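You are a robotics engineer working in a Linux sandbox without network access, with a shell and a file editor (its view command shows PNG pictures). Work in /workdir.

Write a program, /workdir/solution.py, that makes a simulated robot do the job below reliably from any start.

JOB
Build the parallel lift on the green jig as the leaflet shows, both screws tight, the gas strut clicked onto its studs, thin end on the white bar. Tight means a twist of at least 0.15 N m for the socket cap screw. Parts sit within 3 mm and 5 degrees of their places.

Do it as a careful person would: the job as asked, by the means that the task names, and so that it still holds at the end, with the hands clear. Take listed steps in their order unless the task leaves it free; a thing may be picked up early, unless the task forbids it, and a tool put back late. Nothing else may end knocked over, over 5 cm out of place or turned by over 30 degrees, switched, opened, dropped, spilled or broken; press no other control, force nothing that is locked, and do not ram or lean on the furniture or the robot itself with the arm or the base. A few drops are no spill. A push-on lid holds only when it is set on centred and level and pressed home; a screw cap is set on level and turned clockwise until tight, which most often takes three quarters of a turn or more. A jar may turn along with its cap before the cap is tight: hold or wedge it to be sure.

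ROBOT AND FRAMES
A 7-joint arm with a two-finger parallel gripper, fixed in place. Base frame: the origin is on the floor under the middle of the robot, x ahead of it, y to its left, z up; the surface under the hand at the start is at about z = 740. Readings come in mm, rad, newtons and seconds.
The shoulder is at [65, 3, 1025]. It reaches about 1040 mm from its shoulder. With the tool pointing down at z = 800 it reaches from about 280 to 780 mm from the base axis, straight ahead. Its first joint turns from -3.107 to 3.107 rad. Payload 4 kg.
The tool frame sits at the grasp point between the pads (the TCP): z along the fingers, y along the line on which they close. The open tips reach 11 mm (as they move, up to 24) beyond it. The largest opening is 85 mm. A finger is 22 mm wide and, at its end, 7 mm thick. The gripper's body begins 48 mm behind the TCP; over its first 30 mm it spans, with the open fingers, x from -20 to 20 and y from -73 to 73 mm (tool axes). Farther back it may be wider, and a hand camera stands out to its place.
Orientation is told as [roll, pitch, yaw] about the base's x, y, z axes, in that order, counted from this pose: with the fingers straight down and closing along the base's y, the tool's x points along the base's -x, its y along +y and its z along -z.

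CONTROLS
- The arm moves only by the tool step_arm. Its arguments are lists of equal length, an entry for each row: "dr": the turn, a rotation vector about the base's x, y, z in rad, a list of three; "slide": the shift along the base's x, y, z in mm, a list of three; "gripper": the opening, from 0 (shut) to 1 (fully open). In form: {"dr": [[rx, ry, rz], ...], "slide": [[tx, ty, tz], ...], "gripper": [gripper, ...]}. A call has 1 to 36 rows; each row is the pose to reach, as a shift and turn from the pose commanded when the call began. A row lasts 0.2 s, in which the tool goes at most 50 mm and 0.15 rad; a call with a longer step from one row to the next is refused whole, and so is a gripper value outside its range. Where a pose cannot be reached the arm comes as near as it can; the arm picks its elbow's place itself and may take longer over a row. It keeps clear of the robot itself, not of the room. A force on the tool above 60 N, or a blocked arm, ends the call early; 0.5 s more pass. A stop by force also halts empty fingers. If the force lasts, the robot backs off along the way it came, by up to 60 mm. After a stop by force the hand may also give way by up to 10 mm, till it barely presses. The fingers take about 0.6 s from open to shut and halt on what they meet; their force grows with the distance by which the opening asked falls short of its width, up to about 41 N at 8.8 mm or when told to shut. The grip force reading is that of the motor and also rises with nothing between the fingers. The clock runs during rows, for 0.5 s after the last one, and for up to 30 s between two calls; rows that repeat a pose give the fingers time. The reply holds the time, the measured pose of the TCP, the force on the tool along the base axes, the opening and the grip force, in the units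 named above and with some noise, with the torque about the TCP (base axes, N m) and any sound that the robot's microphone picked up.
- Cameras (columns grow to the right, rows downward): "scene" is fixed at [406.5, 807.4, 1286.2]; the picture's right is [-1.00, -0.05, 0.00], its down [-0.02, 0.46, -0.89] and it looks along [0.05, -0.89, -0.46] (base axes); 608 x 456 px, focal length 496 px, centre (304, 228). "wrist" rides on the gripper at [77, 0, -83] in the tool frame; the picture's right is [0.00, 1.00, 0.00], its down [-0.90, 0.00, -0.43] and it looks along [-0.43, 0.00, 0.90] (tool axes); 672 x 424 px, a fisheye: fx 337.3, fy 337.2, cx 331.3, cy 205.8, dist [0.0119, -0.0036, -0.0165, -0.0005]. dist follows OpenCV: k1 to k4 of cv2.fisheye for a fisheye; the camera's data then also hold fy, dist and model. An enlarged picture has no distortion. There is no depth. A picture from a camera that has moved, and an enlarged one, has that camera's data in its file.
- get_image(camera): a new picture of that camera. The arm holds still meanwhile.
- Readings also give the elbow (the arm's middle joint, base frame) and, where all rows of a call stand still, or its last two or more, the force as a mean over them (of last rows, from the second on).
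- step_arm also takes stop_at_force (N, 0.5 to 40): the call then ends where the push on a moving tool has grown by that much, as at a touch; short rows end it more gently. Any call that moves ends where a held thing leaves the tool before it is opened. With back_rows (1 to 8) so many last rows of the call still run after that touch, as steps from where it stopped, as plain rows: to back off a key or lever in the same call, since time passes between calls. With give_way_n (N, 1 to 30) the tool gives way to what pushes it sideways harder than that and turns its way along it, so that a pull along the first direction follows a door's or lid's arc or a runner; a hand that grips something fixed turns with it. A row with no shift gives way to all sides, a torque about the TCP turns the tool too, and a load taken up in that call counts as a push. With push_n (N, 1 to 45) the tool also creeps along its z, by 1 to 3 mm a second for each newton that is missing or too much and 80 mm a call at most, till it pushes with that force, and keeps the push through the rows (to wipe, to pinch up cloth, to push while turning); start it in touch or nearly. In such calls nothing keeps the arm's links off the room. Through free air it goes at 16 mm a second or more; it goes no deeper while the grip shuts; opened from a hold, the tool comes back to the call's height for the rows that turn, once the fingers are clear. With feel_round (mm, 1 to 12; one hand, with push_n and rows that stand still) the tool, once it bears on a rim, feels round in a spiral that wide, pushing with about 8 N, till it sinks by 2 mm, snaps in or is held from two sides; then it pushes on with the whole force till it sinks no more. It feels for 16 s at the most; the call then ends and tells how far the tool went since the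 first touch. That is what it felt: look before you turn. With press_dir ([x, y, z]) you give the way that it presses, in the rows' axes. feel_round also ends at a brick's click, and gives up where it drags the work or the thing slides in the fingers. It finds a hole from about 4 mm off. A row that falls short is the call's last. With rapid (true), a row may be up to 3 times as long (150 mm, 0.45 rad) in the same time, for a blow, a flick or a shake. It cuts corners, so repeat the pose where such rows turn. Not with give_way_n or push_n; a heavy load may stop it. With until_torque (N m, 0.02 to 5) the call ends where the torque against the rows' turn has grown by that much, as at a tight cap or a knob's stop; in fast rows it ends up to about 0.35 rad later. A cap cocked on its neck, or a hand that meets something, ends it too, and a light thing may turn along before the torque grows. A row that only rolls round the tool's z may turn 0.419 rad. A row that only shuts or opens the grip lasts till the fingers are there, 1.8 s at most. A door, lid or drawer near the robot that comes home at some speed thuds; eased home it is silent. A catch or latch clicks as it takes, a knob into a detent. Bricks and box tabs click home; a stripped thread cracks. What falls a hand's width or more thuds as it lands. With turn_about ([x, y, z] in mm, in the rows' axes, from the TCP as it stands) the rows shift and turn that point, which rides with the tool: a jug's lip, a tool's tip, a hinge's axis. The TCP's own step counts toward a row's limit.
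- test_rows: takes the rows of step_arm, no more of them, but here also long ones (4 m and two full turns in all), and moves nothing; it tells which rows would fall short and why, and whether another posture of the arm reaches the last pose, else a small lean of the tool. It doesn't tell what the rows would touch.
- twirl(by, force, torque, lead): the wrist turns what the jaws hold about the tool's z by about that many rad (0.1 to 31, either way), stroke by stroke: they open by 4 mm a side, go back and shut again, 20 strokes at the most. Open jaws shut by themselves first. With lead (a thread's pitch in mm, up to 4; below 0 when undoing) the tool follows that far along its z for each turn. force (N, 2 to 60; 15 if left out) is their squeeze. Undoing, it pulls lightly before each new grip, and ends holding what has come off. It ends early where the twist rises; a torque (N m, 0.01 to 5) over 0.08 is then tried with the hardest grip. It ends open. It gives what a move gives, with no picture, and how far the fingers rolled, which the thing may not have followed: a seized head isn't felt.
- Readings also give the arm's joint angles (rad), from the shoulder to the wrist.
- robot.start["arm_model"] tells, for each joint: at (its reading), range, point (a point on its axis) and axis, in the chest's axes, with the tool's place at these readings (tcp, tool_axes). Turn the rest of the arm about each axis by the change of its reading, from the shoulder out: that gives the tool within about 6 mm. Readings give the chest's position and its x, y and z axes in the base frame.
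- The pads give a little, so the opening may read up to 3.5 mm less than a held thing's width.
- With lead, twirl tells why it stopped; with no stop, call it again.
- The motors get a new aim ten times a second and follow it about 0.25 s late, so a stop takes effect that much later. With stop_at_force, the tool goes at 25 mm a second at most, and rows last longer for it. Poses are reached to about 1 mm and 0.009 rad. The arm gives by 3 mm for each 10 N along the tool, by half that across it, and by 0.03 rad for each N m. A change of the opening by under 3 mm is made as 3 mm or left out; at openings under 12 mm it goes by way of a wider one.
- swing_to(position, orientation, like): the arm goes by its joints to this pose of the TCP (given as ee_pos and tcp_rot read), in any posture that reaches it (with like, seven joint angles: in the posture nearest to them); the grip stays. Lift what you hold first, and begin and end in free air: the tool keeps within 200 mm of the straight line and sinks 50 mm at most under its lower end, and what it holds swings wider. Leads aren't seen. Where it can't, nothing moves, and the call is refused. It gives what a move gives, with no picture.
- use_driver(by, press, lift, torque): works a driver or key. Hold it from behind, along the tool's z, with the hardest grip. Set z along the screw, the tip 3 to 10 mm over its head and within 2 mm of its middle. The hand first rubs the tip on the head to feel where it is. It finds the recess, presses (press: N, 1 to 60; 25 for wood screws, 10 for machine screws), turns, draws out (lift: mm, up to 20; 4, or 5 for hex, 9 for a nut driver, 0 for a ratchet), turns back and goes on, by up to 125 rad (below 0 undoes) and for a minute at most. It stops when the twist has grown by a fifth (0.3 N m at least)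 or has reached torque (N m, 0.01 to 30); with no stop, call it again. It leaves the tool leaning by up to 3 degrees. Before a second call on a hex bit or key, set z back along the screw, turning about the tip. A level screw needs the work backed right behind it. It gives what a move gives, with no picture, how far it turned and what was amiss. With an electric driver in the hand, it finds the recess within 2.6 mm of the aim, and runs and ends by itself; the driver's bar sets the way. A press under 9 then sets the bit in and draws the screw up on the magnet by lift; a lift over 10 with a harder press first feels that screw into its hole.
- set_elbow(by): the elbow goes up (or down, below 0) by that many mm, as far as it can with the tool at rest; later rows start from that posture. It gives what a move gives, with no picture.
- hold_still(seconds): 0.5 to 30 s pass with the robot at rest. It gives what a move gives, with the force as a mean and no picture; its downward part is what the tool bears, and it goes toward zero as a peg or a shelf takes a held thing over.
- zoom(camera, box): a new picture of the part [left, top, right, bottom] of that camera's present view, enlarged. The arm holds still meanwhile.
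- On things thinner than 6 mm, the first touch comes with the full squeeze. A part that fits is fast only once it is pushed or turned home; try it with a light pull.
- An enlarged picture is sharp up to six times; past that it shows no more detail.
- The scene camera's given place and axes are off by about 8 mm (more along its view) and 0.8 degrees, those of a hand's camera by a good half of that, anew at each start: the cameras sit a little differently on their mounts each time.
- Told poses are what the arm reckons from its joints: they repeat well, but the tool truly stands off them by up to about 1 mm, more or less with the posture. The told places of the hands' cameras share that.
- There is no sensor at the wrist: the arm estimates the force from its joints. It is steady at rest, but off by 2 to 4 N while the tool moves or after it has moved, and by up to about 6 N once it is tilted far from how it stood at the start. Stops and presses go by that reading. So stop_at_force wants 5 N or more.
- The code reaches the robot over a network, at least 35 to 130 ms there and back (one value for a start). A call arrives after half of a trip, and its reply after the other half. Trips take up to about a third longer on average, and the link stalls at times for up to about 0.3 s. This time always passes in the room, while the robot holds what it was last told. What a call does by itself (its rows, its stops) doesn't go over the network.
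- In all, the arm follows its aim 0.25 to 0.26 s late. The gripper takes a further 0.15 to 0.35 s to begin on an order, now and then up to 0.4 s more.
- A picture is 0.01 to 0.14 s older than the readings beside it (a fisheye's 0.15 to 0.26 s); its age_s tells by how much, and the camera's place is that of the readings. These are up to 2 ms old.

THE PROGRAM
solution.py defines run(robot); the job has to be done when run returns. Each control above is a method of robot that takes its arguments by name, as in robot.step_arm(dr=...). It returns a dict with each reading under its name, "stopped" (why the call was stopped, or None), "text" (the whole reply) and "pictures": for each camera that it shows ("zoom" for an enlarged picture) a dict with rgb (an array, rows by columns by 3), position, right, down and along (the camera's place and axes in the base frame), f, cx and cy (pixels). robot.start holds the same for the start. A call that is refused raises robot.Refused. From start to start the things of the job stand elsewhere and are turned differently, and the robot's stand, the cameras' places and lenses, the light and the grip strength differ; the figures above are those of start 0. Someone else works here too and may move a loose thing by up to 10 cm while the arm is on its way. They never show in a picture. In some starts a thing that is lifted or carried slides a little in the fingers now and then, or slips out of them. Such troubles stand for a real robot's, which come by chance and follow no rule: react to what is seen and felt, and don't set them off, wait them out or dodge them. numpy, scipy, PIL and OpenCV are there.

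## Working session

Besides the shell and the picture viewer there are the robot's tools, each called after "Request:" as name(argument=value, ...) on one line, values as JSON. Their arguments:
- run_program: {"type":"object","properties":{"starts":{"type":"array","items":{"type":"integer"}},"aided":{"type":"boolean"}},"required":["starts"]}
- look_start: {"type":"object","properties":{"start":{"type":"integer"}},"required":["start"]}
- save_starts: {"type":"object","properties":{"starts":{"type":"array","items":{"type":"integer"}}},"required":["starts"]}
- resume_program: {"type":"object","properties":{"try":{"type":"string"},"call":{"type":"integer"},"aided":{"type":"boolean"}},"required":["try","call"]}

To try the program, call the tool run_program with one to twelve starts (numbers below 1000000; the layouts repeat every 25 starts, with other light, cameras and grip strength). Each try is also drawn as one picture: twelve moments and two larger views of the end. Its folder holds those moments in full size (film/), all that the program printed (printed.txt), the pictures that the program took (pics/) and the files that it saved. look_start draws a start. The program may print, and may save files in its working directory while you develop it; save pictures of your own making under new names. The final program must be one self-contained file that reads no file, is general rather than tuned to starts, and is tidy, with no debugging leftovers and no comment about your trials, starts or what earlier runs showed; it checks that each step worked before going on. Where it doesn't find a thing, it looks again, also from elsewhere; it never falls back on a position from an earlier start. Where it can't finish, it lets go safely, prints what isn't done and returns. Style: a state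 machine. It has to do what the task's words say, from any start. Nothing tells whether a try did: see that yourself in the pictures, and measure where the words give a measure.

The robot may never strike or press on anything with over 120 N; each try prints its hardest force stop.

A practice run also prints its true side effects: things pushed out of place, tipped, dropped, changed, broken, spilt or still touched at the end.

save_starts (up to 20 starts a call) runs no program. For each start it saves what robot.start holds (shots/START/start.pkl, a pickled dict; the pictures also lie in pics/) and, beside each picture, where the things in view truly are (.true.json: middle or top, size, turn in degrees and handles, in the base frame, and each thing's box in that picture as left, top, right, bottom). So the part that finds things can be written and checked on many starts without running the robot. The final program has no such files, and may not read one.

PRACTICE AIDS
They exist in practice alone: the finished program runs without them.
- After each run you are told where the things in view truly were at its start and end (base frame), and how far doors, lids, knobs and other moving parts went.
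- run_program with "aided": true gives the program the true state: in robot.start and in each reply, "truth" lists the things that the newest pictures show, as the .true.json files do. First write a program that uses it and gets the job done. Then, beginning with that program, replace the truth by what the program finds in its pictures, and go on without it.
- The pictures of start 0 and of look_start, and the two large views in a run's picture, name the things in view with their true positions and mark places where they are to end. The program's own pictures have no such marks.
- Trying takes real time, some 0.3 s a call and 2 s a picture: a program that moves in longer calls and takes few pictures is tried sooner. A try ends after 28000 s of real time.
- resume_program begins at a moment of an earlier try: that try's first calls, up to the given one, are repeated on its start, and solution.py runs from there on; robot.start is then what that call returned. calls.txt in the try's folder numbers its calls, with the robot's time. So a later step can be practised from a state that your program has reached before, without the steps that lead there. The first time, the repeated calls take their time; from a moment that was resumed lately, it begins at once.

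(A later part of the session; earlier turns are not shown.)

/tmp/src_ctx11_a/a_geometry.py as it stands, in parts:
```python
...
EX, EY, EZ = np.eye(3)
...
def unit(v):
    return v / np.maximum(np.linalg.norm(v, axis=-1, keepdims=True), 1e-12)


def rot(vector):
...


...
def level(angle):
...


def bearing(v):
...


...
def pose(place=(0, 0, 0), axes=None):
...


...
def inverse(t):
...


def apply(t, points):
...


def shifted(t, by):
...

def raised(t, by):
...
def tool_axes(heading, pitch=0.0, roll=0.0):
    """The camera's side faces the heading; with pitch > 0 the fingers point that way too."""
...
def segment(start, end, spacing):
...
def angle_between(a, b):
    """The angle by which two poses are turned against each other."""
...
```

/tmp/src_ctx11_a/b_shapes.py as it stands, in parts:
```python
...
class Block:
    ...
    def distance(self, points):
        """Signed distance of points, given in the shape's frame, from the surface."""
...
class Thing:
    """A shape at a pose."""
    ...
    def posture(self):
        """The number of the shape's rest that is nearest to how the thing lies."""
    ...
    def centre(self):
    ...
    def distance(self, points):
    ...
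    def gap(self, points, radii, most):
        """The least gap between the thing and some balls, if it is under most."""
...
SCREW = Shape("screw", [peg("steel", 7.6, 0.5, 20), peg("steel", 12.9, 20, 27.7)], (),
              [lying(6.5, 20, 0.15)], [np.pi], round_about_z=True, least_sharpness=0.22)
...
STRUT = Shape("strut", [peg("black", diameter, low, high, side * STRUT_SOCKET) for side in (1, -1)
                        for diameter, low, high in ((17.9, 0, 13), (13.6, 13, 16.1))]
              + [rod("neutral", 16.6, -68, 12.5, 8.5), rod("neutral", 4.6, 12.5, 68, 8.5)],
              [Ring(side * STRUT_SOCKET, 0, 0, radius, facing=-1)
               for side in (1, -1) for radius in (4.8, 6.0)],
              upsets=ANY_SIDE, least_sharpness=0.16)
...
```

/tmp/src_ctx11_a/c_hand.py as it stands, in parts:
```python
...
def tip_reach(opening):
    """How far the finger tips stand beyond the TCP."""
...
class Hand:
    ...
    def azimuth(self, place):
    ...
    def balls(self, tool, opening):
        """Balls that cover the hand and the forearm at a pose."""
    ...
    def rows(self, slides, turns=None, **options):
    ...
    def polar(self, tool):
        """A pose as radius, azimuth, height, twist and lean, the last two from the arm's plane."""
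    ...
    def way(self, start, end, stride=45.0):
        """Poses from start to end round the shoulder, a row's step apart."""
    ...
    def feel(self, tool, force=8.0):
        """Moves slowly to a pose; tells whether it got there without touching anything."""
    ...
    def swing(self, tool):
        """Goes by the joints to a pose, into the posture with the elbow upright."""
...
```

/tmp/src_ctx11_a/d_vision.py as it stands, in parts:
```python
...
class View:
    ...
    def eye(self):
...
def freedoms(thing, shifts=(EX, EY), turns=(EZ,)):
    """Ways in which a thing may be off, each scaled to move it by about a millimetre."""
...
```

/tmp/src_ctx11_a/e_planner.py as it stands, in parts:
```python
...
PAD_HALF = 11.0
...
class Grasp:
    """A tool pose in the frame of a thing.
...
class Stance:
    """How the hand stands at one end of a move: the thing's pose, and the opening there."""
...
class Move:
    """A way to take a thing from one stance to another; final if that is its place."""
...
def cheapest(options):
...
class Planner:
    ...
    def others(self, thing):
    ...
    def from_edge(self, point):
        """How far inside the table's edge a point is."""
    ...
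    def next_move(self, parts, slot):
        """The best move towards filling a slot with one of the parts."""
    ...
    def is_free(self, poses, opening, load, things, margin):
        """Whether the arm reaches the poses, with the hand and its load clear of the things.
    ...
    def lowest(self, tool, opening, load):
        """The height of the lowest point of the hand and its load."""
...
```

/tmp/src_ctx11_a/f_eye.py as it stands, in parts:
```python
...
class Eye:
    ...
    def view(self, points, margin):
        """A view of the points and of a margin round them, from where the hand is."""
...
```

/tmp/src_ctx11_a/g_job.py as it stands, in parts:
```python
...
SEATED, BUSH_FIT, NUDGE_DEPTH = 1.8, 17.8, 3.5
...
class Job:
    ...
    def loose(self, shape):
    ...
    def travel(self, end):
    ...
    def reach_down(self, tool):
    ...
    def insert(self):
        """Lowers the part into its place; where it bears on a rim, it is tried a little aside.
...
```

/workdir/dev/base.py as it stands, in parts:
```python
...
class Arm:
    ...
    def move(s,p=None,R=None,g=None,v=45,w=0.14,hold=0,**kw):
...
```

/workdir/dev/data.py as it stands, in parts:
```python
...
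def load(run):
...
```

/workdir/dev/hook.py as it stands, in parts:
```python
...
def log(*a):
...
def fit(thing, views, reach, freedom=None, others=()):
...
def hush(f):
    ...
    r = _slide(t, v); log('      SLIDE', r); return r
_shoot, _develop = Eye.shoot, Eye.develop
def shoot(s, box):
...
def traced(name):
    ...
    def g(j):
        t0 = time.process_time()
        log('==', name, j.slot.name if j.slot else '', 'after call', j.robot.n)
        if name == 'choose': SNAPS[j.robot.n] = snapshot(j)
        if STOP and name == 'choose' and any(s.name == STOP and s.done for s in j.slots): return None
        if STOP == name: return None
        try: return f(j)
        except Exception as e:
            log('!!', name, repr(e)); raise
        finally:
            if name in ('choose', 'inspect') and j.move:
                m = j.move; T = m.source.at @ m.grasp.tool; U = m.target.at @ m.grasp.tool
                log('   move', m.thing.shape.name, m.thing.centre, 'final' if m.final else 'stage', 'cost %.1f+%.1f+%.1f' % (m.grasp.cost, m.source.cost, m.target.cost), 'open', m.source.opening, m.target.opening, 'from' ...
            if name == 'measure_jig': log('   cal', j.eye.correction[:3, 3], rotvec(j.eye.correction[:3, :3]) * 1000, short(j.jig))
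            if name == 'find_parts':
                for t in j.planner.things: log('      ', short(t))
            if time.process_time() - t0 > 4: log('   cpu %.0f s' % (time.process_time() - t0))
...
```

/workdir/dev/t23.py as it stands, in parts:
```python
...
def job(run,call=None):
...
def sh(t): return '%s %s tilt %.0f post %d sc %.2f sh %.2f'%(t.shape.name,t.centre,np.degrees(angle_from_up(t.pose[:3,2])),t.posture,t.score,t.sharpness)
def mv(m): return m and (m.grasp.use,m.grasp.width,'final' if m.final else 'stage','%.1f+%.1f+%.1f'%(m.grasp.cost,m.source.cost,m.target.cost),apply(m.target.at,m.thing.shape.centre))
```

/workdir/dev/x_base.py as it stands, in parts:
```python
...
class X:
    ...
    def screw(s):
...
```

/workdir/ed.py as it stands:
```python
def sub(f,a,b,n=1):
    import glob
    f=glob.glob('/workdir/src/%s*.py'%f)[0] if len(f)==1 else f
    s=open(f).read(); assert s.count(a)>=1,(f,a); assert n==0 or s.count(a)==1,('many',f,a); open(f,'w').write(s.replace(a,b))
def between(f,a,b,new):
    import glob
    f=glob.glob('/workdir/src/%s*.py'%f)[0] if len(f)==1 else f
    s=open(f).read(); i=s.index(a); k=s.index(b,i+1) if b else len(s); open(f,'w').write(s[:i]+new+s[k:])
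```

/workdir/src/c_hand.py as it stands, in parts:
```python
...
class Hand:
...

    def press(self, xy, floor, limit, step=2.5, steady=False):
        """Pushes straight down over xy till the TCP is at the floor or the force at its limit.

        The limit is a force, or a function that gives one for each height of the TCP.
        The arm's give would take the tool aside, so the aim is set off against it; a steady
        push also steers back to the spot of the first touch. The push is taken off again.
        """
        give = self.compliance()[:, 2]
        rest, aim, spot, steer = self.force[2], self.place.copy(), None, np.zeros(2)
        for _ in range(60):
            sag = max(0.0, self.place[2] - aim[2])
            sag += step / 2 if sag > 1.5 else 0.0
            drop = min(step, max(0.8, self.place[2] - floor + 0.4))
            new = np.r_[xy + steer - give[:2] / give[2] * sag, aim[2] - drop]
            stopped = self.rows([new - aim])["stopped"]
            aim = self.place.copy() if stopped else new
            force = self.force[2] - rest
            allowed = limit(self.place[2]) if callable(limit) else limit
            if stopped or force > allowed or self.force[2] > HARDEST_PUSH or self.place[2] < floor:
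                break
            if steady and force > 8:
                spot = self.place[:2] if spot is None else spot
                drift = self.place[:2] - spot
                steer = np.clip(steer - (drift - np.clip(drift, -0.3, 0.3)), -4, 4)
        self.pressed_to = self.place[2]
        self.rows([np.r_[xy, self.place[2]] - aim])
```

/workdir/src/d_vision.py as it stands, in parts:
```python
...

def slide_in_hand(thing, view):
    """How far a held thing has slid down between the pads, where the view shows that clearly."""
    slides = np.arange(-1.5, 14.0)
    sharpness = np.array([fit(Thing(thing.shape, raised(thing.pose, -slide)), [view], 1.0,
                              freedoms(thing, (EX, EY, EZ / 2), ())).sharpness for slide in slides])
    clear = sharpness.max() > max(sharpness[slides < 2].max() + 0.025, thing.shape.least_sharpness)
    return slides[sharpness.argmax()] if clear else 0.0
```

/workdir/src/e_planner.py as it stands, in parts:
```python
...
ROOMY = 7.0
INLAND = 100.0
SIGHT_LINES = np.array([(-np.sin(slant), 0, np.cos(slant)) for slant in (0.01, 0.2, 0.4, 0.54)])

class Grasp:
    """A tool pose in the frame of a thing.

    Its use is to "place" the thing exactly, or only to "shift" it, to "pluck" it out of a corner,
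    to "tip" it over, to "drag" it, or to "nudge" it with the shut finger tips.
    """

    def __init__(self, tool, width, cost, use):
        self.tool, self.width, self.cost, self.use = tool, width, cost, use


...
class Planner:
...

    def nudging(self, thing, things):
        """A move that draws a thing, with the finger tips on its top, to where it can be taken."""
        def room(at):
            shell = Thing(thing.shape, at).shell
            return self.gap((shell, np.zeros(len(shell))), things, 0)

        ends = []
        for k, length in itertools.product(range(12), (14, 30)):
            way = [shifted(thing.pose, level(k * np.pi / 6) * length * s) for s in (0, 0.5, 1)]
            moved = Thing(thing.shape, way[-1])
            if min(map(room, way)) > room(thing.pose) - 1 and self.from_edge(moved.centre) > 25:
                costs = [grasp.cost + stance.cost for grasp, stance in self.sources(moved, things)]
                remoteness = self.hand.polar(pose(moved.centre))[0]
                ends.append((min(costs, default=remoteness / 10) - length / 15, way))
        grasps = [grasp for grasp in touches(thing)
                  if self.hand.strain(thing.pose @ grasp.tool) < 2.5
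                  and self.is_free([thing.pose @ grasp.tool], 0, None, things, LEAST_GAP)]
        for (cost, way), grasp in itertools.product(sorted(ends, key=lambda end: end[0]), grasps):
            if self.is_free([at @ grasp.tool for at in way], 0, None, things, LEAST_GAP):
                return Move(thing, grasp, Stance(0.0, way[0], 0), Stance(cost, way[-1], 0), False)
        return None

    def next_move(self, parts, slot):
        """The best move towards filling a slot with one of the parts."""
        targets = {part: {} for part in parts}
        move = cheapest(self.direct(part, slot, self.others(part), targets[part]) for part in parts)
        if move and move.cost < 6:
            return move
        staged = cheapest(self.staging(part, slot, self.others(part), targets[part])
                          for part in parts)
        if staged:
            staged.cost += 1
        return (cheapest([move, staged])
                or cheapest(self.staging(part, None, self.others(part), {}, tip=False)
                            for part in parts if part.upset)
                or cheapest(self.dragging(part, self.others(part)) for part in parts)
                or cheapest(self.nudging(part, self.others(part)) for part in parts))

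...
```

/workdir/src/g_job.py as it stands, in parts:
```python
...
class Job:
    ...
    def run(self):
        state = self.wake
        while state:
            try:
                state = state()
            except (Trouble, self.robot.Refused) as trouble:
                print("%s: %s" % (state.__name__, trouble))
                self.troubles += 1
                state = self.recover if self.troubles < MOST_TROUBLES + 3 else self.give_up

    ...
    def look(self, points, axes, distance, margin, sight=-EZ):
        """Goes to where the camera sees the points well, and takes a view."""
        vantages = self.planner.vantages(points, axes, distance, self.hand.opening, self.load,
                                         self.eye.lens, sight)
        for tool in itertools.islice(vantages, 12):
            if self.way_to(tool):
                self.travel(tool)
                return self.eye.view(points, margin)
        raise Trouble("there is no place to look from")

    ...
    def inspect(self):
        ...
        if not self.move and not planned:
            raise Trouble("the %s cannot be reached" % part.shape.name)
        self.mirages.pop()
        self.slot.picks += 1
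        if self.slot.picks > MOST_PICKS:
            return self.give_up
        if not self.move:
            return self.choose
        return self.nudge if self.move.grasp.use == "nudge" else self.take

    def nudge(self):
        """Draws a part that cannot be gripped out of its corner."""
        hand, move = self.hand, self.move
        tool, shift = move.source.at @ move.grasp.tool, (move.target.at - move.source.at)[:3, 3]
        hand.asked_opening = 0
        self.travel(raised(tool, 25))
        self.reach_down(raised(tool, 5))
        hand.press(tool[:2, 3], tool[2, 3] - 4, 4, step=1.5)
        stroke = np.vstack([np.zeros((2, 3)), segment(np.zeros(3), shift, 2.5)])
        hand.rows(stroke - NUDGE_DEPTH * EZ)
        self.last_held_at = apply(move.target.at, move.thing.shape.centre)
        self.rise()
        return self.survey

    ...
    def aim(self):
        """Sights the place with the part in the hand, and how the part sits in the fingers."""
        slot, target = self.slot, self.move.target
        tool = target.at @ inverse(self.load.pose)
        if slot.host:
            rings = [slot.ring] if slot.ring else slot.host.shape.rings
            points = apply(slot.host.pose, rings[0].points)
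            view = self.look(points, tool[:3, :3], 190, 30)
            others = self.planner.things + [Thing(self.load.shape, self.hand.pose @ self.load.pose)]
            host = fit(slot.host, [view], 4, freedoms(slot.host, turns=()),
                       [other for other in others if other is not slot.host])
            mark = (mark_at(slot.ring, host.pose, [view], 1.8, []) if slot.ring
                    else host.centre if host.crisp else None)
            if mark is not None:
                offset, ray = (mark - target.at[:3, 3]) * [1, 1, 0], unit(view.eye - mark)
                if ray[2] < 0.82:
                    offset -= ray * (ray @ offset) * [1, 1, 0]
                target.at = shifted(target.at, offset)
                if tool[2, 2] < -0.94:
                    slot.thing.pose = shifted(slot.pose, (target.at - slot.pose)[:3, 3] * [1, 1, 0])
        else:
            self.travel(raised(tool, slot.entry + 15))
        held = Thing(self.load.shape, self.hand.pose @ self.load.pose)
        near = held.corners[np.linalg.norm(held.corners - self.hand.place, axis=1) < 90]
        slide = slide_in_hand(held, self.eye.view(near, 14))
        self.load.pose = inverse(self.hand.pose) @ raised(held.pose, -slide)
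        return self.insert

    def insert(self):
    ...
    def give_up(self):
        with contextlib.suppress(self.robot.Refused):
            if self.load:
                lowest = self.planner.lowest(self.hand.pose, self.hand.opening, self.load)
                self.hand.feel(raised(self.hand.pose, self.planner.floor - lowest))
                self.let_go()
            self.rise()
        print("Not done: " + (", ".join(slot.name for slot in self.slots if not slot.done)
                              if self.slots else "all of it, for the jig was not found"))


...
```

```bash
cd /workdir; sed -n 1,237p src/b_shapes.py; cat build.py
```

```text
# ---------------------------------------------------------------------------------------
# Shapes: one description serves for seeing things and for keeping clear of them
# ---------------------------------------------------------------------------------------

class Block:
    """A prism with round corners along the z of its frame."""

    def __init__(self, colour, length, width, low, high, radius=0.5, frame=np.eye(4)):
        self.colour, self.radius = colour, radius
        self.frame = frame @ pose((0, 0, (low + high) / 2))
        self.half = np.array([length, width, high - low]) / 2
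        self.spacing = np.clip(max(length, width, high - low) / 60, 0.7, 8.0)
        self.rim = np.pad(rounded_box(length, width, radius, self.spacing), ((0, 0), (0, 1)))
        ends = EZ * self.half[2]
        self.corners = apply(self.frame, np.vstack([self.rim + ends, self.rim - ends]))
        layers = [self.rim[::3] + z for z in segment(-ends, ends, 12)]
        self.shell = apply(self.frame, np.vstack(layers))
        self.to_local = inverse(self.frame)

    def distance(self, points):
        """Signed distance of points, given in the shape's frame, from the surface."""
        q = np.abs(apply(self.to_local, points)) - self.half
        x, y = q[..., 0] + self.radius, q[..., 1] + self.radius
        side = (np.hypot(np.maximum(x, 0), np.maximum(y, 0))
                + np.minimum(np.maximum(x, y), 0) - self.radius)
        return (np.hypot(np.maximum(side, 0), np.maximum(q[..., 2], 0))
                + np.minimum(np.maximum(side, q[..., 2]), 0))

    def silhouette(self, eye):
        """Points of the outline as seen from the eye, each with the outline's direction."""
        eye = apply(self.to_local, eye)
        along = unit(np.roll(self.rim, -1, 0) - np.roll(self.rim, 1, 0))
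        facing = np.sum(np.cross(along, EZ) * (eye - self.rim), axis=1) > 0
        points, tangents = [], []
        for end in (1, -1):
            end_seen = end * eye[2] > self.half[2]
            edge = facing != end_seen
            points.append(self.rim[edge] + EZ * end * self.half[2])
            tangents.append(along[edge] * (end if end_seen else -end))
        heights = np.arange(self.spacing / 2 - self.half[2], self.half[2], self.spacing)
        for k in np.flatnonzero(facing != np.roll(facing, -1)):
            points.append((self.rim[k] + self.rim[(k + 1) % len(facing)]) / 2
                          + np.outer(heights, EZ))
            tangents.append(np.tile(EZ if facing[k] else -EZ, (len(heights), 1)))
        return apply(self.frame, np.vstack(points)), np.vstack(tangents) @ self.frame[:3, :3].T


def peg(colour, diameter, low, high, x=0.0, y=0.0):
    return Block(colour, diameter, diameter, low, high, diameter / 2, pose((x, y, 0)))


def rod(colour, diameter, start, end, z):
    return Block(colour, diameter, diameter, start, end, diameter / 2,
                 pose((0, 0, z), rot(EY * np.pi / 2)))


class Ring:
    """A circle on a face that looks up or down the shape's z; the rim of a hole, unless solid."""

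    def __init__(self, x, y, z, radius, solid=False, facing=1):
        self.centre, self.solid, self.facing = np.array([x, y, z], float), solid, facing
        angles = np.linspace(0, 2 * np.pi, 40, endpoint=False)
        outward = np.c_[np.cos(angles), np.sin(angles), np.zeros(40)]
        self.points, self.tangents = self.centre + radius * outward, np.cross(facing * EZ, outward)


class Shape:
    """A kind of thing, with the poses in which it can rest on a level surface.

    After a fall it may also lie upset: turned about its x by one of some angles. Its yaw has to
    be sought only within plus or minus spin. A fit with less than least_sharpness has missed it.
    """

    def __init__(self, name, blocks, rings=(), rests=(np.eye(4),), upsets=(), spin=np.pi,
                 round_about_z=False, least_sharpness=0.28):
        self.name, self.blocks, self.rings = name, blocks, rings
        self.spin, self.round_about_z = spin, round_about_z
        self.least_sharpness = least_sharpness
        self.corners = np.vstack([b.corners for b in blocks] + [r.points for r in rings])
        self.centre = (self.corners.min(axis=0) + self.corners.max(axis=0)) / 2
        self.half = np.ptp(self.corners, axis=0) / 2
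        self.radius = np.linalg.norm(self.corners - self.centre, axis=1).max()
        self.fair_rests, self.upsets = len(rests), upsets
        self.rests = [*rests, *map(self.rolled, upsets)]

    def rolled(self, angle):
        """The pose in which it touches a level surface when turned about its x."""
        axes = rot(EX * angle)
        return pose(-EZ * (self.corners @ axes[2]).min(), axes)

    def yaws(self, rest):
        if self.round_about_z and abs(rest[2, 2]) > 0.9:
            return np.zeros(1)
        count = int(min(2 * self.radius, 100) * self.spin / np.pi)
        return np.linspace(-self.spin, self.spin, count, endpoint=False)


class Thing:
    """A shape at a pose."""

    def __init__(self, shape, at, score=1.0):
        self.shape, self.pose, self.score = shape, at, score
        self.sharpness = self.share = 0.0

    @property
    def crisp(self):
        """Whether the fit that gave this pose found the edges."""
        return self.sharpness > self.shape.least_sharpness * (1 if self.upright else 0.55)

    @property
    def confirmed(self):
        """Whether it found the colours too."""
        return self.crisp and self.score > 0.2

    @property
    def merit(self):
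        return self.score + self.sharpness

    @property
    def posture(self):
        """The number of the shape's rest that is nearest to how the thing lies."""
        ups = np.array([rest[2, :3] for rest in self.shape.rests])
        if self.shape.round_about_z:
            return int(np.abs(np.arccos(ups[:, 2]) - angle_from_up(self.pose[:3, 2])).argmin())
        return int((ups @ self.pose[2, :3]).argmax())

    @property
    def rest(self):
        return self.shape.rests[self.posture]

    @property
    def upset(self):
        return self.posture >= self.shape.fair_rests

    @property
    def rest_height(self):
        return self.pose[2, 3] - self.rest[2, 3]

    @property
    def slope(self):
        """The turn, as a rotation vector, by which the thing is off a level rest."""
        if self.shape.round_about_z:
            axis, resting = self.pose[:3, 2], angle_from_up(self.rest[:3, 2])
        else:
            axis, resting = self.pose[:3, :3] @ self.rest[2, :3], 0.0
        return np.cross(EZ, level(bearing(axis))) * (angle_from_up(axis) - resting)

    @property
    def askew(self):
        return self.upset or np.linalg.norm(self.slope) > 0.01

    @property
    def centre(self):
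        return apply(self.pose, self.shape.centre)

    @property
    def corners(self):
        return apply(self.pose, self.shape.corners)

    @property
    def shell(self):
        return apply(self.pose, np.vstack([block.shell for block in self.shape.blocks]))

    @property
    def upright(self):
        return self.pose[2, 2] > 0.9

    def distance(self, points):
        local = apply(inverse(self.pose), points)
        return np.min([block.distance(local) for block in self.shape.blocks], axis=0)

    def gap(self, points, radii, most):
        """The least gap between the thing and some balls, if it is under most."""
        outside = np.abs(apply(inverse(self.pose), points) - self.shape.centre) - self.shape.half
        near = outside.max(axis=1) - radii < most
        return min(most, (self.distance(points[near]) - radii[near]).min()) if near.any() else most


def lying(radius, height, droop):
    """A round part on its side: it rests on its rim at a height, and its foot points along x."""
    axes = rot(-EY * (np.pi / 2 - droop))
    return pose(EZ * radius * np.cos(droop) - axes @ (EZ * height), axes)


TABLE_HEIGHT = 740.0
JIG_TOP, LINK_TOP, POST_TOP, BALL_TOP = 8.0, 20.0, 45.5, 59.2
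LINKS = np.array([[38.0, 124.3], [-38.0, -124.3]])
HOLE_OFFSET = np.array([45.0, 0.0])
DOWEL_HOLES = np.array([link + side * HOLE_OFFSET for link in LINKS for side in (1, -1)])
BALL_POST = np.array([23.5, 82.0])
BAR_HOLE, BAR_STUD, STRUT_SOCKET = 130.0, 76.3, 77.0

JIG = Shape("jig", [Block("green", 222, 317, 0, JIG_TOP, 10)]
            + [Block("black", 128, 42, JIG_TOP, LINK_TOP, 14, pose((*at, 0))) for at in LINKS]
            + [Block("black", 22, 46, JIG_TOP, 14, 5, pose((*(BALL_POST + [0, 10]), 0))),
               peg(None, 13, 14, 47, *BALL_POST), peg(None, 10, 47, BALL_TOP, *BALL_POST)]
            + [peg(None, 18.2, LINK_TOP, POST_TOP, *at) for at in LINKS]
            + [peg("black", 12, JIG_TOP, 12, *(side * np.array(at)))
               for at in ((96.5, 59.3), (96.5, -144.3)) for side in (1, -1)],
            [Ring(*at, LINK_TOP - 1.4, 5.1) for at in DOWEL_HOLES]
            + [Ring(*at, POST_TOP - 0.7, 4.0) for at in LINKS])
DOWEL = Shape("dowel", [peg("steel", 10, 1, 49)],
              [Ring(0, 0, 50, 3.9, solid=True), Ring(0, 0, 49, 5, solid=True)],
              (np.eye(4), lying(5, 25, 0)), round_about_z=True, least_sharpness=0.23)
BUSH = Shape("bush", [peg("brass", 16, 0, 20), peg("brass", 22.8, 20, 25)], [Ring(0, 0, 24.7, 5.2)],
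             (np.eye(4), lying(11.4, 20, 0.168)), [np.pi], round_about_z=True)
SCREW = Shape("screw", [peg("steel", 7.6, 0.5, 20), peg("steel", 12.9, 20, 27.7)], (),
              [lying(6.5, 20, 0.15)], [np.pi], round_about_z=True, least_sharpness=0.22)
ANY_SIDE = (np.pi / 2, -np.pi / 2, np.pi)
BAR_RINGS = [Ring(side * BAR_HOLE, 0, 19.5, 8.2) for side in (1, -1)]
PLAIN_BAR = Shape("plain bar", [Block("grey", 288, 28, 0, 20, 14)], BAR_RINGS,
                  upsets=[np.pi / 2], spin=np.pi / 2)
WHITE_BAR = Shape("white bar", [Block("white", 288, 28, 0, 20, 14),
                                peg(None, 10, 20, 39.2, BAR_STUD)], BAR_RINGS, upsets=ANY_SIDE)
PLATE = Shape("plate", [Block("black", 128, 42, 0, 8, 14)],
              [Ring(45, 0, 7.7, 5.2), Ring(-45, 0, 7.7, 5.2), Ring(0, 0, 7.7, 4.4)],
              spin=np.pi / 2)
STRUT = Shape("strut", [peg("black", diameter, low, high, side * STRUT_SOCKET) for side in (1, -1)
                        for diameter, low, high in ((17.9, 0, 13), (13.6, 13, 16.1))]
              + [rod("neutral", 16.6, -68, 12.5, 8.5), rod("neutral", 4.6, 12.5, 68, 8.5)],
              [Ring(side * STRUT_SOCKET, 0, 0, radius, facing=-1)
               for side in (1, -1) for radius in (4.8, 6.0)],
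              upsets=ANY_SIDE, least_sharpness=0.16)
DOWEL_BOARD = Shape("dowel board", [Block("blue", 200, 110, 0, 14, 9)], spin=np.pi / 2)
PLATE_REST = Shape("plate rest", [Block("blue", 190, 100, 0, 4, 9)]
                   + [Block(None, 8, 96, 4, 16, 1, pose((x, 0, 0))) for x in (30, -30)],
                   spin=np.pi / 2)
KEY_BOARD = Shape("key board", [Block("blue", 200, 70, 0, 24, 9)], spin=np.pi / 2)
KEY = Shape("key", [Block("orange", 90, 16, 90, 106, 6), peg(None, 7, 4, 90)], spin=np.pi / 2)
OBSTACLE = Shape("obstacle", [peg(None, 70, 0, 40)])
LEAFLET_SLOPE = pose(axes=rot(-EY * 1.10)) @ pose((148.5, 0, 0))
LEAFLET = Shape("leaflet", [Block("white", 297, 420, -2, 0, frame=LEAFLET_SLOPE),
                            Block("bulk", 290, 414, -25, -2, frame=LEAFLET_SLOPE),
                            Block("bulk", 170, 420, 0, 2, frame=pose((108, 0, 0)))],
                spin=0.8)
"""build.py final | dev [stop=NAME] [resume=RUN:CALL] [extra=FILE]"""
import sys,glob,re,pickle,base64
src=''.join(open(f).read() for f in sorted(glob.glob('/workdir/src/*.py')))
if sys.argv[1]=='dev':
    o=dict(a.split('=') for a in sys.argv[2:]); res=None
    if 'resume' in o:
        r,c=o['resume'].split(':'); s=pickle.load(open(glob.glob(f'/workdir/runs/{r}*/data.pkl')[0],'rb'))['snaps'][int(c)]; s['call']=int(c)
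        res=base64.b64encode(pickle.dumps(s)).decode()
    states=re.findall(r'\n    def (\w+)\(self\):',src[src.index('# ----- states'):])
    src+='\nSTOP, RESUME, STATES = %r, %r, %r\n'%(o.get('stop'),res,states)+open('/workdir/dev/hook.py').read()
    if 'extra' in o: src+=open(o['extra']).read()
open('/workdir/solution.py','w').write(src)
compile(src,'solution.py','exec')
```

```bash
cd /workdir; grep -n "step_arm" runs/055_start105/log.txt | sed -n '1,22p' | cut -c1-170; echo; sed -n 1764,1790p runs/055_start105/log.txt | cut -c1-170
```

```text
4:   #2 step_arm n16  pos [ 271.5 -294.4  995.3] F [ 1.2  0.6 -0.7] w 85.1 j [-0.46 -0.06  0.47  2.16  0.05  0.68 -0.06]  
6:   #4 step_arm n10  pos [ 382.  -165.1  995.1] F [ 0.8 -0.8 -0.6] w 85.1 j [-0.23 -0.05  0.24  2.16  0.03  0.67 -0.03]  
8:   #6 step_arm n10  pos [421.7   0.3 995.2] F [ 1.3 -1.8  0.9] w 85.1 j [-0.   -0.04  0.    2.15 -0.01  0.68  0.01]  
10:   #8 step_arm n10  pos [382.2 165.2 994.6] F [-0.7  0.5 -0.2] w 85.1 j [ 0.23 -0.04 -0.23  2.14 -0.01  0.68  0.02]  
12:   #10 step_arm n10  pos [270.9 294.9 995.6] F [ 0.6  1.3 -1.3] w 85.1 j [ 0.46 -0.03 -0.47  2.13 -0.04  0.68  0.05]  
14:   #12 step_arm n11  pos [ 425.2  510.7 1067.4] F [ 0.5  1.3 -1.4] w 85.1 j [ 0.67  0.39 -0.41  1.54  0.31  0.61 -0.24]  
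16:   #14 step_arm n11  pos [ 618.9  287.3 1067.9] F [ 1.5  0.3 -0.4] w 85.1 j [ 0.28  0.37 -0.27  1.54  0.19  0.6  -0.15]  
18:   #16 step_arm n11  pos [ 687.8    0.2 1067.6] F [ 3.6 -0.7  2.3] w 85.1 j [-0.09  0.36 -0.12  1.54  0.09  0.61 -0.07]  
20:   #18 step_arm n11  pos [ 618.3 -287.5 1066.7] F [ 1.1 -0.1  1.2] w 85.1 j [-0.49  0.36 -0.01  1.55 -0.    0.59  0.01]  
22:   #20 step_arm n11  pos [ 425.4 -510.2 1067.4] F [ 0.6  0.9 -0.9] w 85.1 j [-0.85  0.35  0.15  1.56 -0.11  0.59  0.08]  
25:   #22 step_arm n16  pos [ 556.4  -91.5 1062.2] F [-0.2  0.5  1.3] w 85.1 j [-0.28  0.18 -0.12  1.71  0.04  0.82 -0.04]  
31:   #24 step_arm n10  pos [570.   21.7 890.7] F [ 0.1 -0.4 -0.7] w 85.1 j [-0.09  0.64 -0.2   1.5   0.13  1.02 -0.1 ]  
33:   #26 step_arm n9  pos [583.7  22.  863.5] F [ 2.5 -0.6  0.3] w 85.1 j [ 0.03  0.49 -0.01  2.1   0.29  0.   -0.29]  
35:   #28 step_arm n19  pos [644.3 -35.8 892.5] F [-0.7  1.   1. ] w 85.1 j [-0.45  0.76 -0.69  1.45  0.6   0.93  1.17]  
37:   #30 step_arm n22  pos [ 502.9 -201.3  944.4] F [0.9 1.2 0.3] w 85.1 j [-0.61  0.53 -0.27  1.51  0.15  1.12 -0.12]  
39:   #32 step_arm n18  pos [ 589.  -172.9  894. ] F [-0.3 -1.3  0.1] w 85.1 j [-0.25  0.59  0.11  1.58 -0.08  0.78 -1.55]  
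41:   #34 step_arm n32  pos [ 546.8 -283.3  890.8] F [ 0.  -0.4  0.3] w 85.1 j [-0.9   0.86 -0.75  1.28  0.58  1.22  1.6 ]  
43:   #36 step_arm n21  pos [ 595.5 -100.9  780.6] F [0.3 0.7 1.2] w 0.0 j [-0.35  0.87 -0.28  1.47  0.29  0.84 -0.22]  
44:   #37 step_arm n4  pos [ 595.5 -100.9  780.5] F [0.1 0.5 1.3] w 0.0 j [-0.35  0.87 -0.28  1.47  0.29  0.84 -0.22]  
45:   #38 step_arm n4  pos [594.8 -99.6 780.6] F [0.  0.  1.3] w 0.0 j [-0.35  0.87 -0.28  1.47  0.29  0.84 -0.22]  
46:   #39 step_arm n4  pos [ 594.3 -100.4  780.7] F [ 0.2 -0.4  1.4] w 0.0 j [-0.35  0.87 -0.28  1.48  0.29  0.84 -0.22]  
47:   #40 step_arm n1  pos [ 595.3 -100.7  777.3] F [-0.3 -1.3  0.2] w 0.0 j [-0.35  0.87 -0.28  1.47  0.29  0.84 -0.22]  

== survey strut after call 937
   #938 step_arm n20  pos [ 222.1 -323.7  994.5] F [ 0.3 -2.2 -2. ] w 85.1 j [-1.74 -0.03 -0.59  2.13 -0.05  0.67  0.07]  
   #939 zoom pic132
   #940 step_arm n10  pos [ 351.4 -214.8  995.4] F [-1.3 -2.3 -2.1] w 85.1 j [-1.46 -0.03 -0.79  2.12 -0.04  0.68  0.05]  
   #941 zoom pic133
   #942 step_arm n10  pos [417.5 -57.7 995.4] F [-0.3 -1.1 -0.4] w 85.1 j [-1.19 -0.04 -0.97  2.13 -0.08  0.68  0.12]  
   #943 zoom pic134
   #944 step_arm n10  pos [404.  112.3 995.2] F [ 2.  -0.8 -1.9] w 85.1 j [-1.02 -0.06 -1.24  2.12 -0.14  0.68  0.17]  
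   #945 zoom pic135
   #946 step_arm n10  pos [315.2 257.4 994.8] F [ 1.3  0.2 -0.3] w 85.1 j [-0.73 -0.12 -1.36  2.12 -0.26  0.7   0.3 ]  
   #947 zoom pic136
   #948 step_arm n11  pos [ 502.3  446.  1067.4] F [0.4 0.4 0.2] w 85.1 j [-1.75 -0.52 -2.11  1.53 -0.83  0.8   0.66]  
   #949 zoom pic137
   #950 step_arm n11  pos [ 656.7  194.4 1067.3] F [-1.2 -0.5  1.1] w 85.1 j [-2.19 -0.55 -2.04  1.53 -0.9   0.83  0.71]  
   #951 zoom pic138
   #952 step_arm n11  pos [ 680.   -99.7 1067.8] F [-0.8 -1.1 -0.4] w 85.1 j [-2.63 -0.58 -1.96  1.53 -0.96  0.87  0.73]  
   #953 zoom pic139
   #954 step_arm n11  pos [ 565.6 -372.2 1067.6] F [ 0.   1.3 -0.4] w 85.1 j [-3.06 -0.65 -1.81  1.53 -1.08  0.97  0.8 ]  
   #955 zoom pic140
   #956 step_arm n11  pos [ 550.1 -391.8 1067.3] F [ 0.2  1.3 -3.8] w 85.1 j [-3.06 -0.86 -1.5   1.53 -1.34  1.22  0.89]  
!! survey Trouble('the arm did not get where it was sent (None)')
== recover strut after call 956
   #957 set_elbow n0 {'by': 200} pos [ 550.8 -391.5 1068.1] F [ 0.6  2.  -3.8] w 85.1 j [-3.06 -0.81 -1.56  1.52 -1.29  1.17  0.88]  
== survey strut after call 957
   #958 step_arm n12  pos [ 270.2 -294.4  994.8] F [ 0.1 -2.  -1.4] w 85.1 j [-2.85 -0.64 -1.17  2.13 -0.93  1.16  1.07]  
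   #959 zoom pic141
   #960 step_arm n10  pos [ 382.4 -165.3  995.1] F [-0.7 -1.1  0.9] w 85.1 j [-2.42 -0.73 -1.13  2.12 -0.98  1.25  1.13]  
```

```bash
cd /workdir; cat > /tmp/e1.py <<'EOF'
import sys; sys.path.insert(0,'/workdir')
from ed import *
# shoulder wind-up
sub('c','''    def press(self, xy, floor''','''    def unwind(self):
        """Swings back into that posture if the shoulder's joints have drifted far from it."""
        if np.abs(self.joints - self.posture(self.pose)[0])[:3].max() > 0.7:
            with contextlib.suppress(self.robot.Refused):
                self.swing(self.pose)

    def press(self, xy, floor''')
sub('g','''                self.travel(tool)
                self.shots.append(''','''                self.travel(tool)
                self.hand.unwind()
                self.shots.append(''')
# raking
sub('e','''    to "tip" it over, to "drag" it, or to "nudge" it with the shut finger tips.
''','''    to "tip" it over, to "drag" it, or to "rake" or "nudge" it with the shut finger tips.
''')
sub('e','''    def nudging(self, thing, things):''','''    def raking(self, thing, things):
        """A move that draws a far thing nearer, with the finger tips on the table behind it."""
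        moves = []
        for aside, pitch, pull in itertools.product((0, 0.4, -0.4), (0.3, 0.45, 0.6, 0.75, 0.9),
                                                    (75, 45)):
            heading = self.hand.azimuth(thing.centre) + aside
            axes, shift = tool_axes(heading, pitch), -pull * level(heading)
            tips = np.r_[thing.centre[:2], self.floor + 3 + PAD_HALF * np.sin(pitch)]
            tools = (pose(tips + behind * level(heading) - axes[:, 2] * tip_reach(0), axes)
                     for behind in range(15, 60, 3))
            tool = next((t for t in tools if self.gap(self.hand.balls(t, 0), [thing]) > 5), None)
            if tool is None or self.from_edge(thing.centre + shift) < 40:
                continue
            held = Thing(thing.shape, inverse(tool) @ thing.pose)
            if self.is_free(self.hand.way(tool, shifted(tool, shift), 12), 0, held, things, 4):
                strain = self.hand.strain(tool) + self.hand.strain(raised(tool, 45)) / 2
                grasp = Grasp(inverse(held.pose), 0, pitch + abs(aside) - pull / 30, "rake")
                moves.append(Move(thing, grasp, Stance(strain, thing.pose, 0),
                                  Stance(0.0, shifted(thing.pose, shift), 0), False))
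        return cheapest(moves)

    def nudging(self, thing, things):''')
sub('e','''                or cheapest(self.nudging(''','''                or cheapest(self.raking(part, self.others(part)) for part in parts
                            if self.hand.polar(pose(part.centre))[0] > FAR_OFF)
                or cheapest(self.nudging(''')
sub('e','''INLAND = 100.0
''','''INLAND, FAR_OFF = 100.0, 700.0
''')
sub('g','''        return self.nudge if self.move.grasp.use == "nudge" else self.take
''','''        return self.nudge if self.move.grasp.use in ("nudge", "rake") else self.take
''')
sub('g','''        """Draws a part that cannot be gripped out of its corner."""
''','''        """Draws a part that cannot be gripped out of its corner, or within reach."""
''')
sub('g','''        self.reach_down(raised(tool, 5))
        hand.press(tool[:2, 3], tool[2, 3] - 4, 4, step=1.5)
        stroke = np.vstack([np.zeros((2, 3)), segment(np.zeros(3), shift, 2.5)])
        hand.rows(stroke - NUDGE_DEPTH * EZ)
''','''        if move.grasp.use == "rake":
            self.reach_down(tool)
            hand.feel(shifted(tool, shift), 15)
        else:
            self.reach_down(raised(tool, 5))
            hand.press(tool[:2, 3], tool[2, 3] - 4, 4, step=1.5)
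            stroke = np.vstack([np.zeros((2, 3)), segment(np.zeros(3), shift, 2.5)])
            hand.rows(stroke - NUDGE_DEPTH * EZ)
''')
# screw pivot
sub('d','''def slide_in_hand(thing, view):''','''def turned_in_hand(screw, view):
    """A held screw as it lies, if the view clearly shows it turned far about its head."""
    across, head = view.tool[:3, 1], apply(screw.pose, EZ * 24)
    ways = freedoms(screw, (np.cross(across, unit(head - view.eye)), across / 2), [across])
    guesses = [Thing(SCREW, pose(head, rot(across * turn)) @ pose(-head) @ screw.pose)
               for turn in np.linspace(-0.45, 0.45, 7)]
    best = max((fit(guess, [view], 2, ways) for guess in guesses), key=lambda t: t.sharpness)
    return best if best.sharpness > 0.28 and angle_between(best.pose, screw.pose) > 0.17 else None


def slide_in_hand(thing, view):''')
sub('g','''        slide = slide_in_hand(held, self.eye.view(near, 14))
        self.load.pose = inverse(self.hand.pose) @ raised(held.pose, -slide)
        return self.insert
''','''        view = self.eye.view(near, 14)
        turned = turned_in_hand(held, view) if held.shape is SCREW else None
        at = turned.pose if turned else raised(held.pose, -slide_in_hand(held, view))
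        self.load.pose = inverse(self.hand.pose) @ at
        return self.put_away if turned else self.insert
''')
# never crash
sub('g','''            except (Trouble, self.robot.Refused) as trouble:
''','''            except Exception as trouble:
''')
sub('g','''        with contextlib.suppress(self.robot.Refused):
            if self.load:
                lowest''','''        with contextlib.suppress(Exception):
            if self.load:
                lowest''')
sub('/workdir/dev/hook.py','''            log('!!', name, repr(e)); raise
''','''            log('!!', name, repr(e))
            if not isinstance(e, Trouble):
                import traceback; log(traceback.format_exc())
            raise
''')
sub('/workdir/dev/hook.py','''_shoot, _develop =''','''_turned = hush(turned_in_hand)
def turned_in_hand(t, v):
    r = _turned(t, v); log('      TURNED', r and (np.degrees(angle_between(r.pose, t.pose)), r.sharpness)); return r
_shoot, _develop =''')
EOF
python /tmp/e1.py; cd dev; cat > t51.py <<'EOF'
from t23 import *
import time
j,D=job('055_start105',788); p=j.planner; h=j.hand
s=j.loose(STRUT)[0]; oth=p.others(s)
print(sh(s), h.polar(pose(s.centre))[:2], np.degrees(bearing(s.pose[:3,0])), 'edge',p.from_edge(s.centre))
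for t in oth:
    if t.distance(s.shell).min()<220: print(sh(t), round(t.distance(s.shell).min()))
t0=time.time(); m=p.next_move([s],j.slot); print(mv(m),time.time()-t0)
T=m.source.at@m.grasp.tool; print(h.polar(T),h.posture(T), p.lowest(T,0,None)-p.floor)
s.pose=m.target.at
t0=time.time(); m=p.next_move([s],j.slot); print(mv(m),time.time()-t0)
s.pose=m.target.at
t0=time.time(); m=p.next_move([s],j.slot); print(mv(m),time.time()-t0)
EOF
python t51.py
```

```text
strut [ 832.47 -414.51  747.71] tilt 0 post 0 sc 1.00 sh 0.00 [876.62  -0.49] 73.45443040709773 edge 263.53076171875
jig [ 594.97 -100.38  768.91] tilt 0 post 0 sc 1.00 sh 0.00 164
leaflet [869.21 -34.05 867.54] tilt 0 post 0 sc 1.00 sh 0.00 87
plate rest [ 619.59 -420.15  747.31] tilt 0 post 0 sc 1.00 sh 0.00 138
('rake', 0, 'stage', '-1.8+0.2+0.0', array([ 766.39, -379.04,  747.71])) 1.4116880893707275
[896.19  -0.49 767.44   0.     0.    -0.75] (array([-0.49,  1.3 ,  0.  ,  0.74, -0.  ,  0.35,  0.  ]), np.float64(49.17657662390866)) 3.0000000000001137
('drag', 17.6, 'stage', '0.8+0.3+28.0', array([ 713.52, -350.66,  747.71])) 1.847522497177124
('place', 17, 'final', '1.1+3.5+0.4', array([618.07, -95.84, 799.21])) 0.9562902450561523
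```

```bash
cd /workdir; python build.py final; awk 'length>100' solution.py | wc -l; python -m pyflakes solution.py 2>&1 | head; python build.py dev
```

```text
0
python3.13: No module named pyflakes
```

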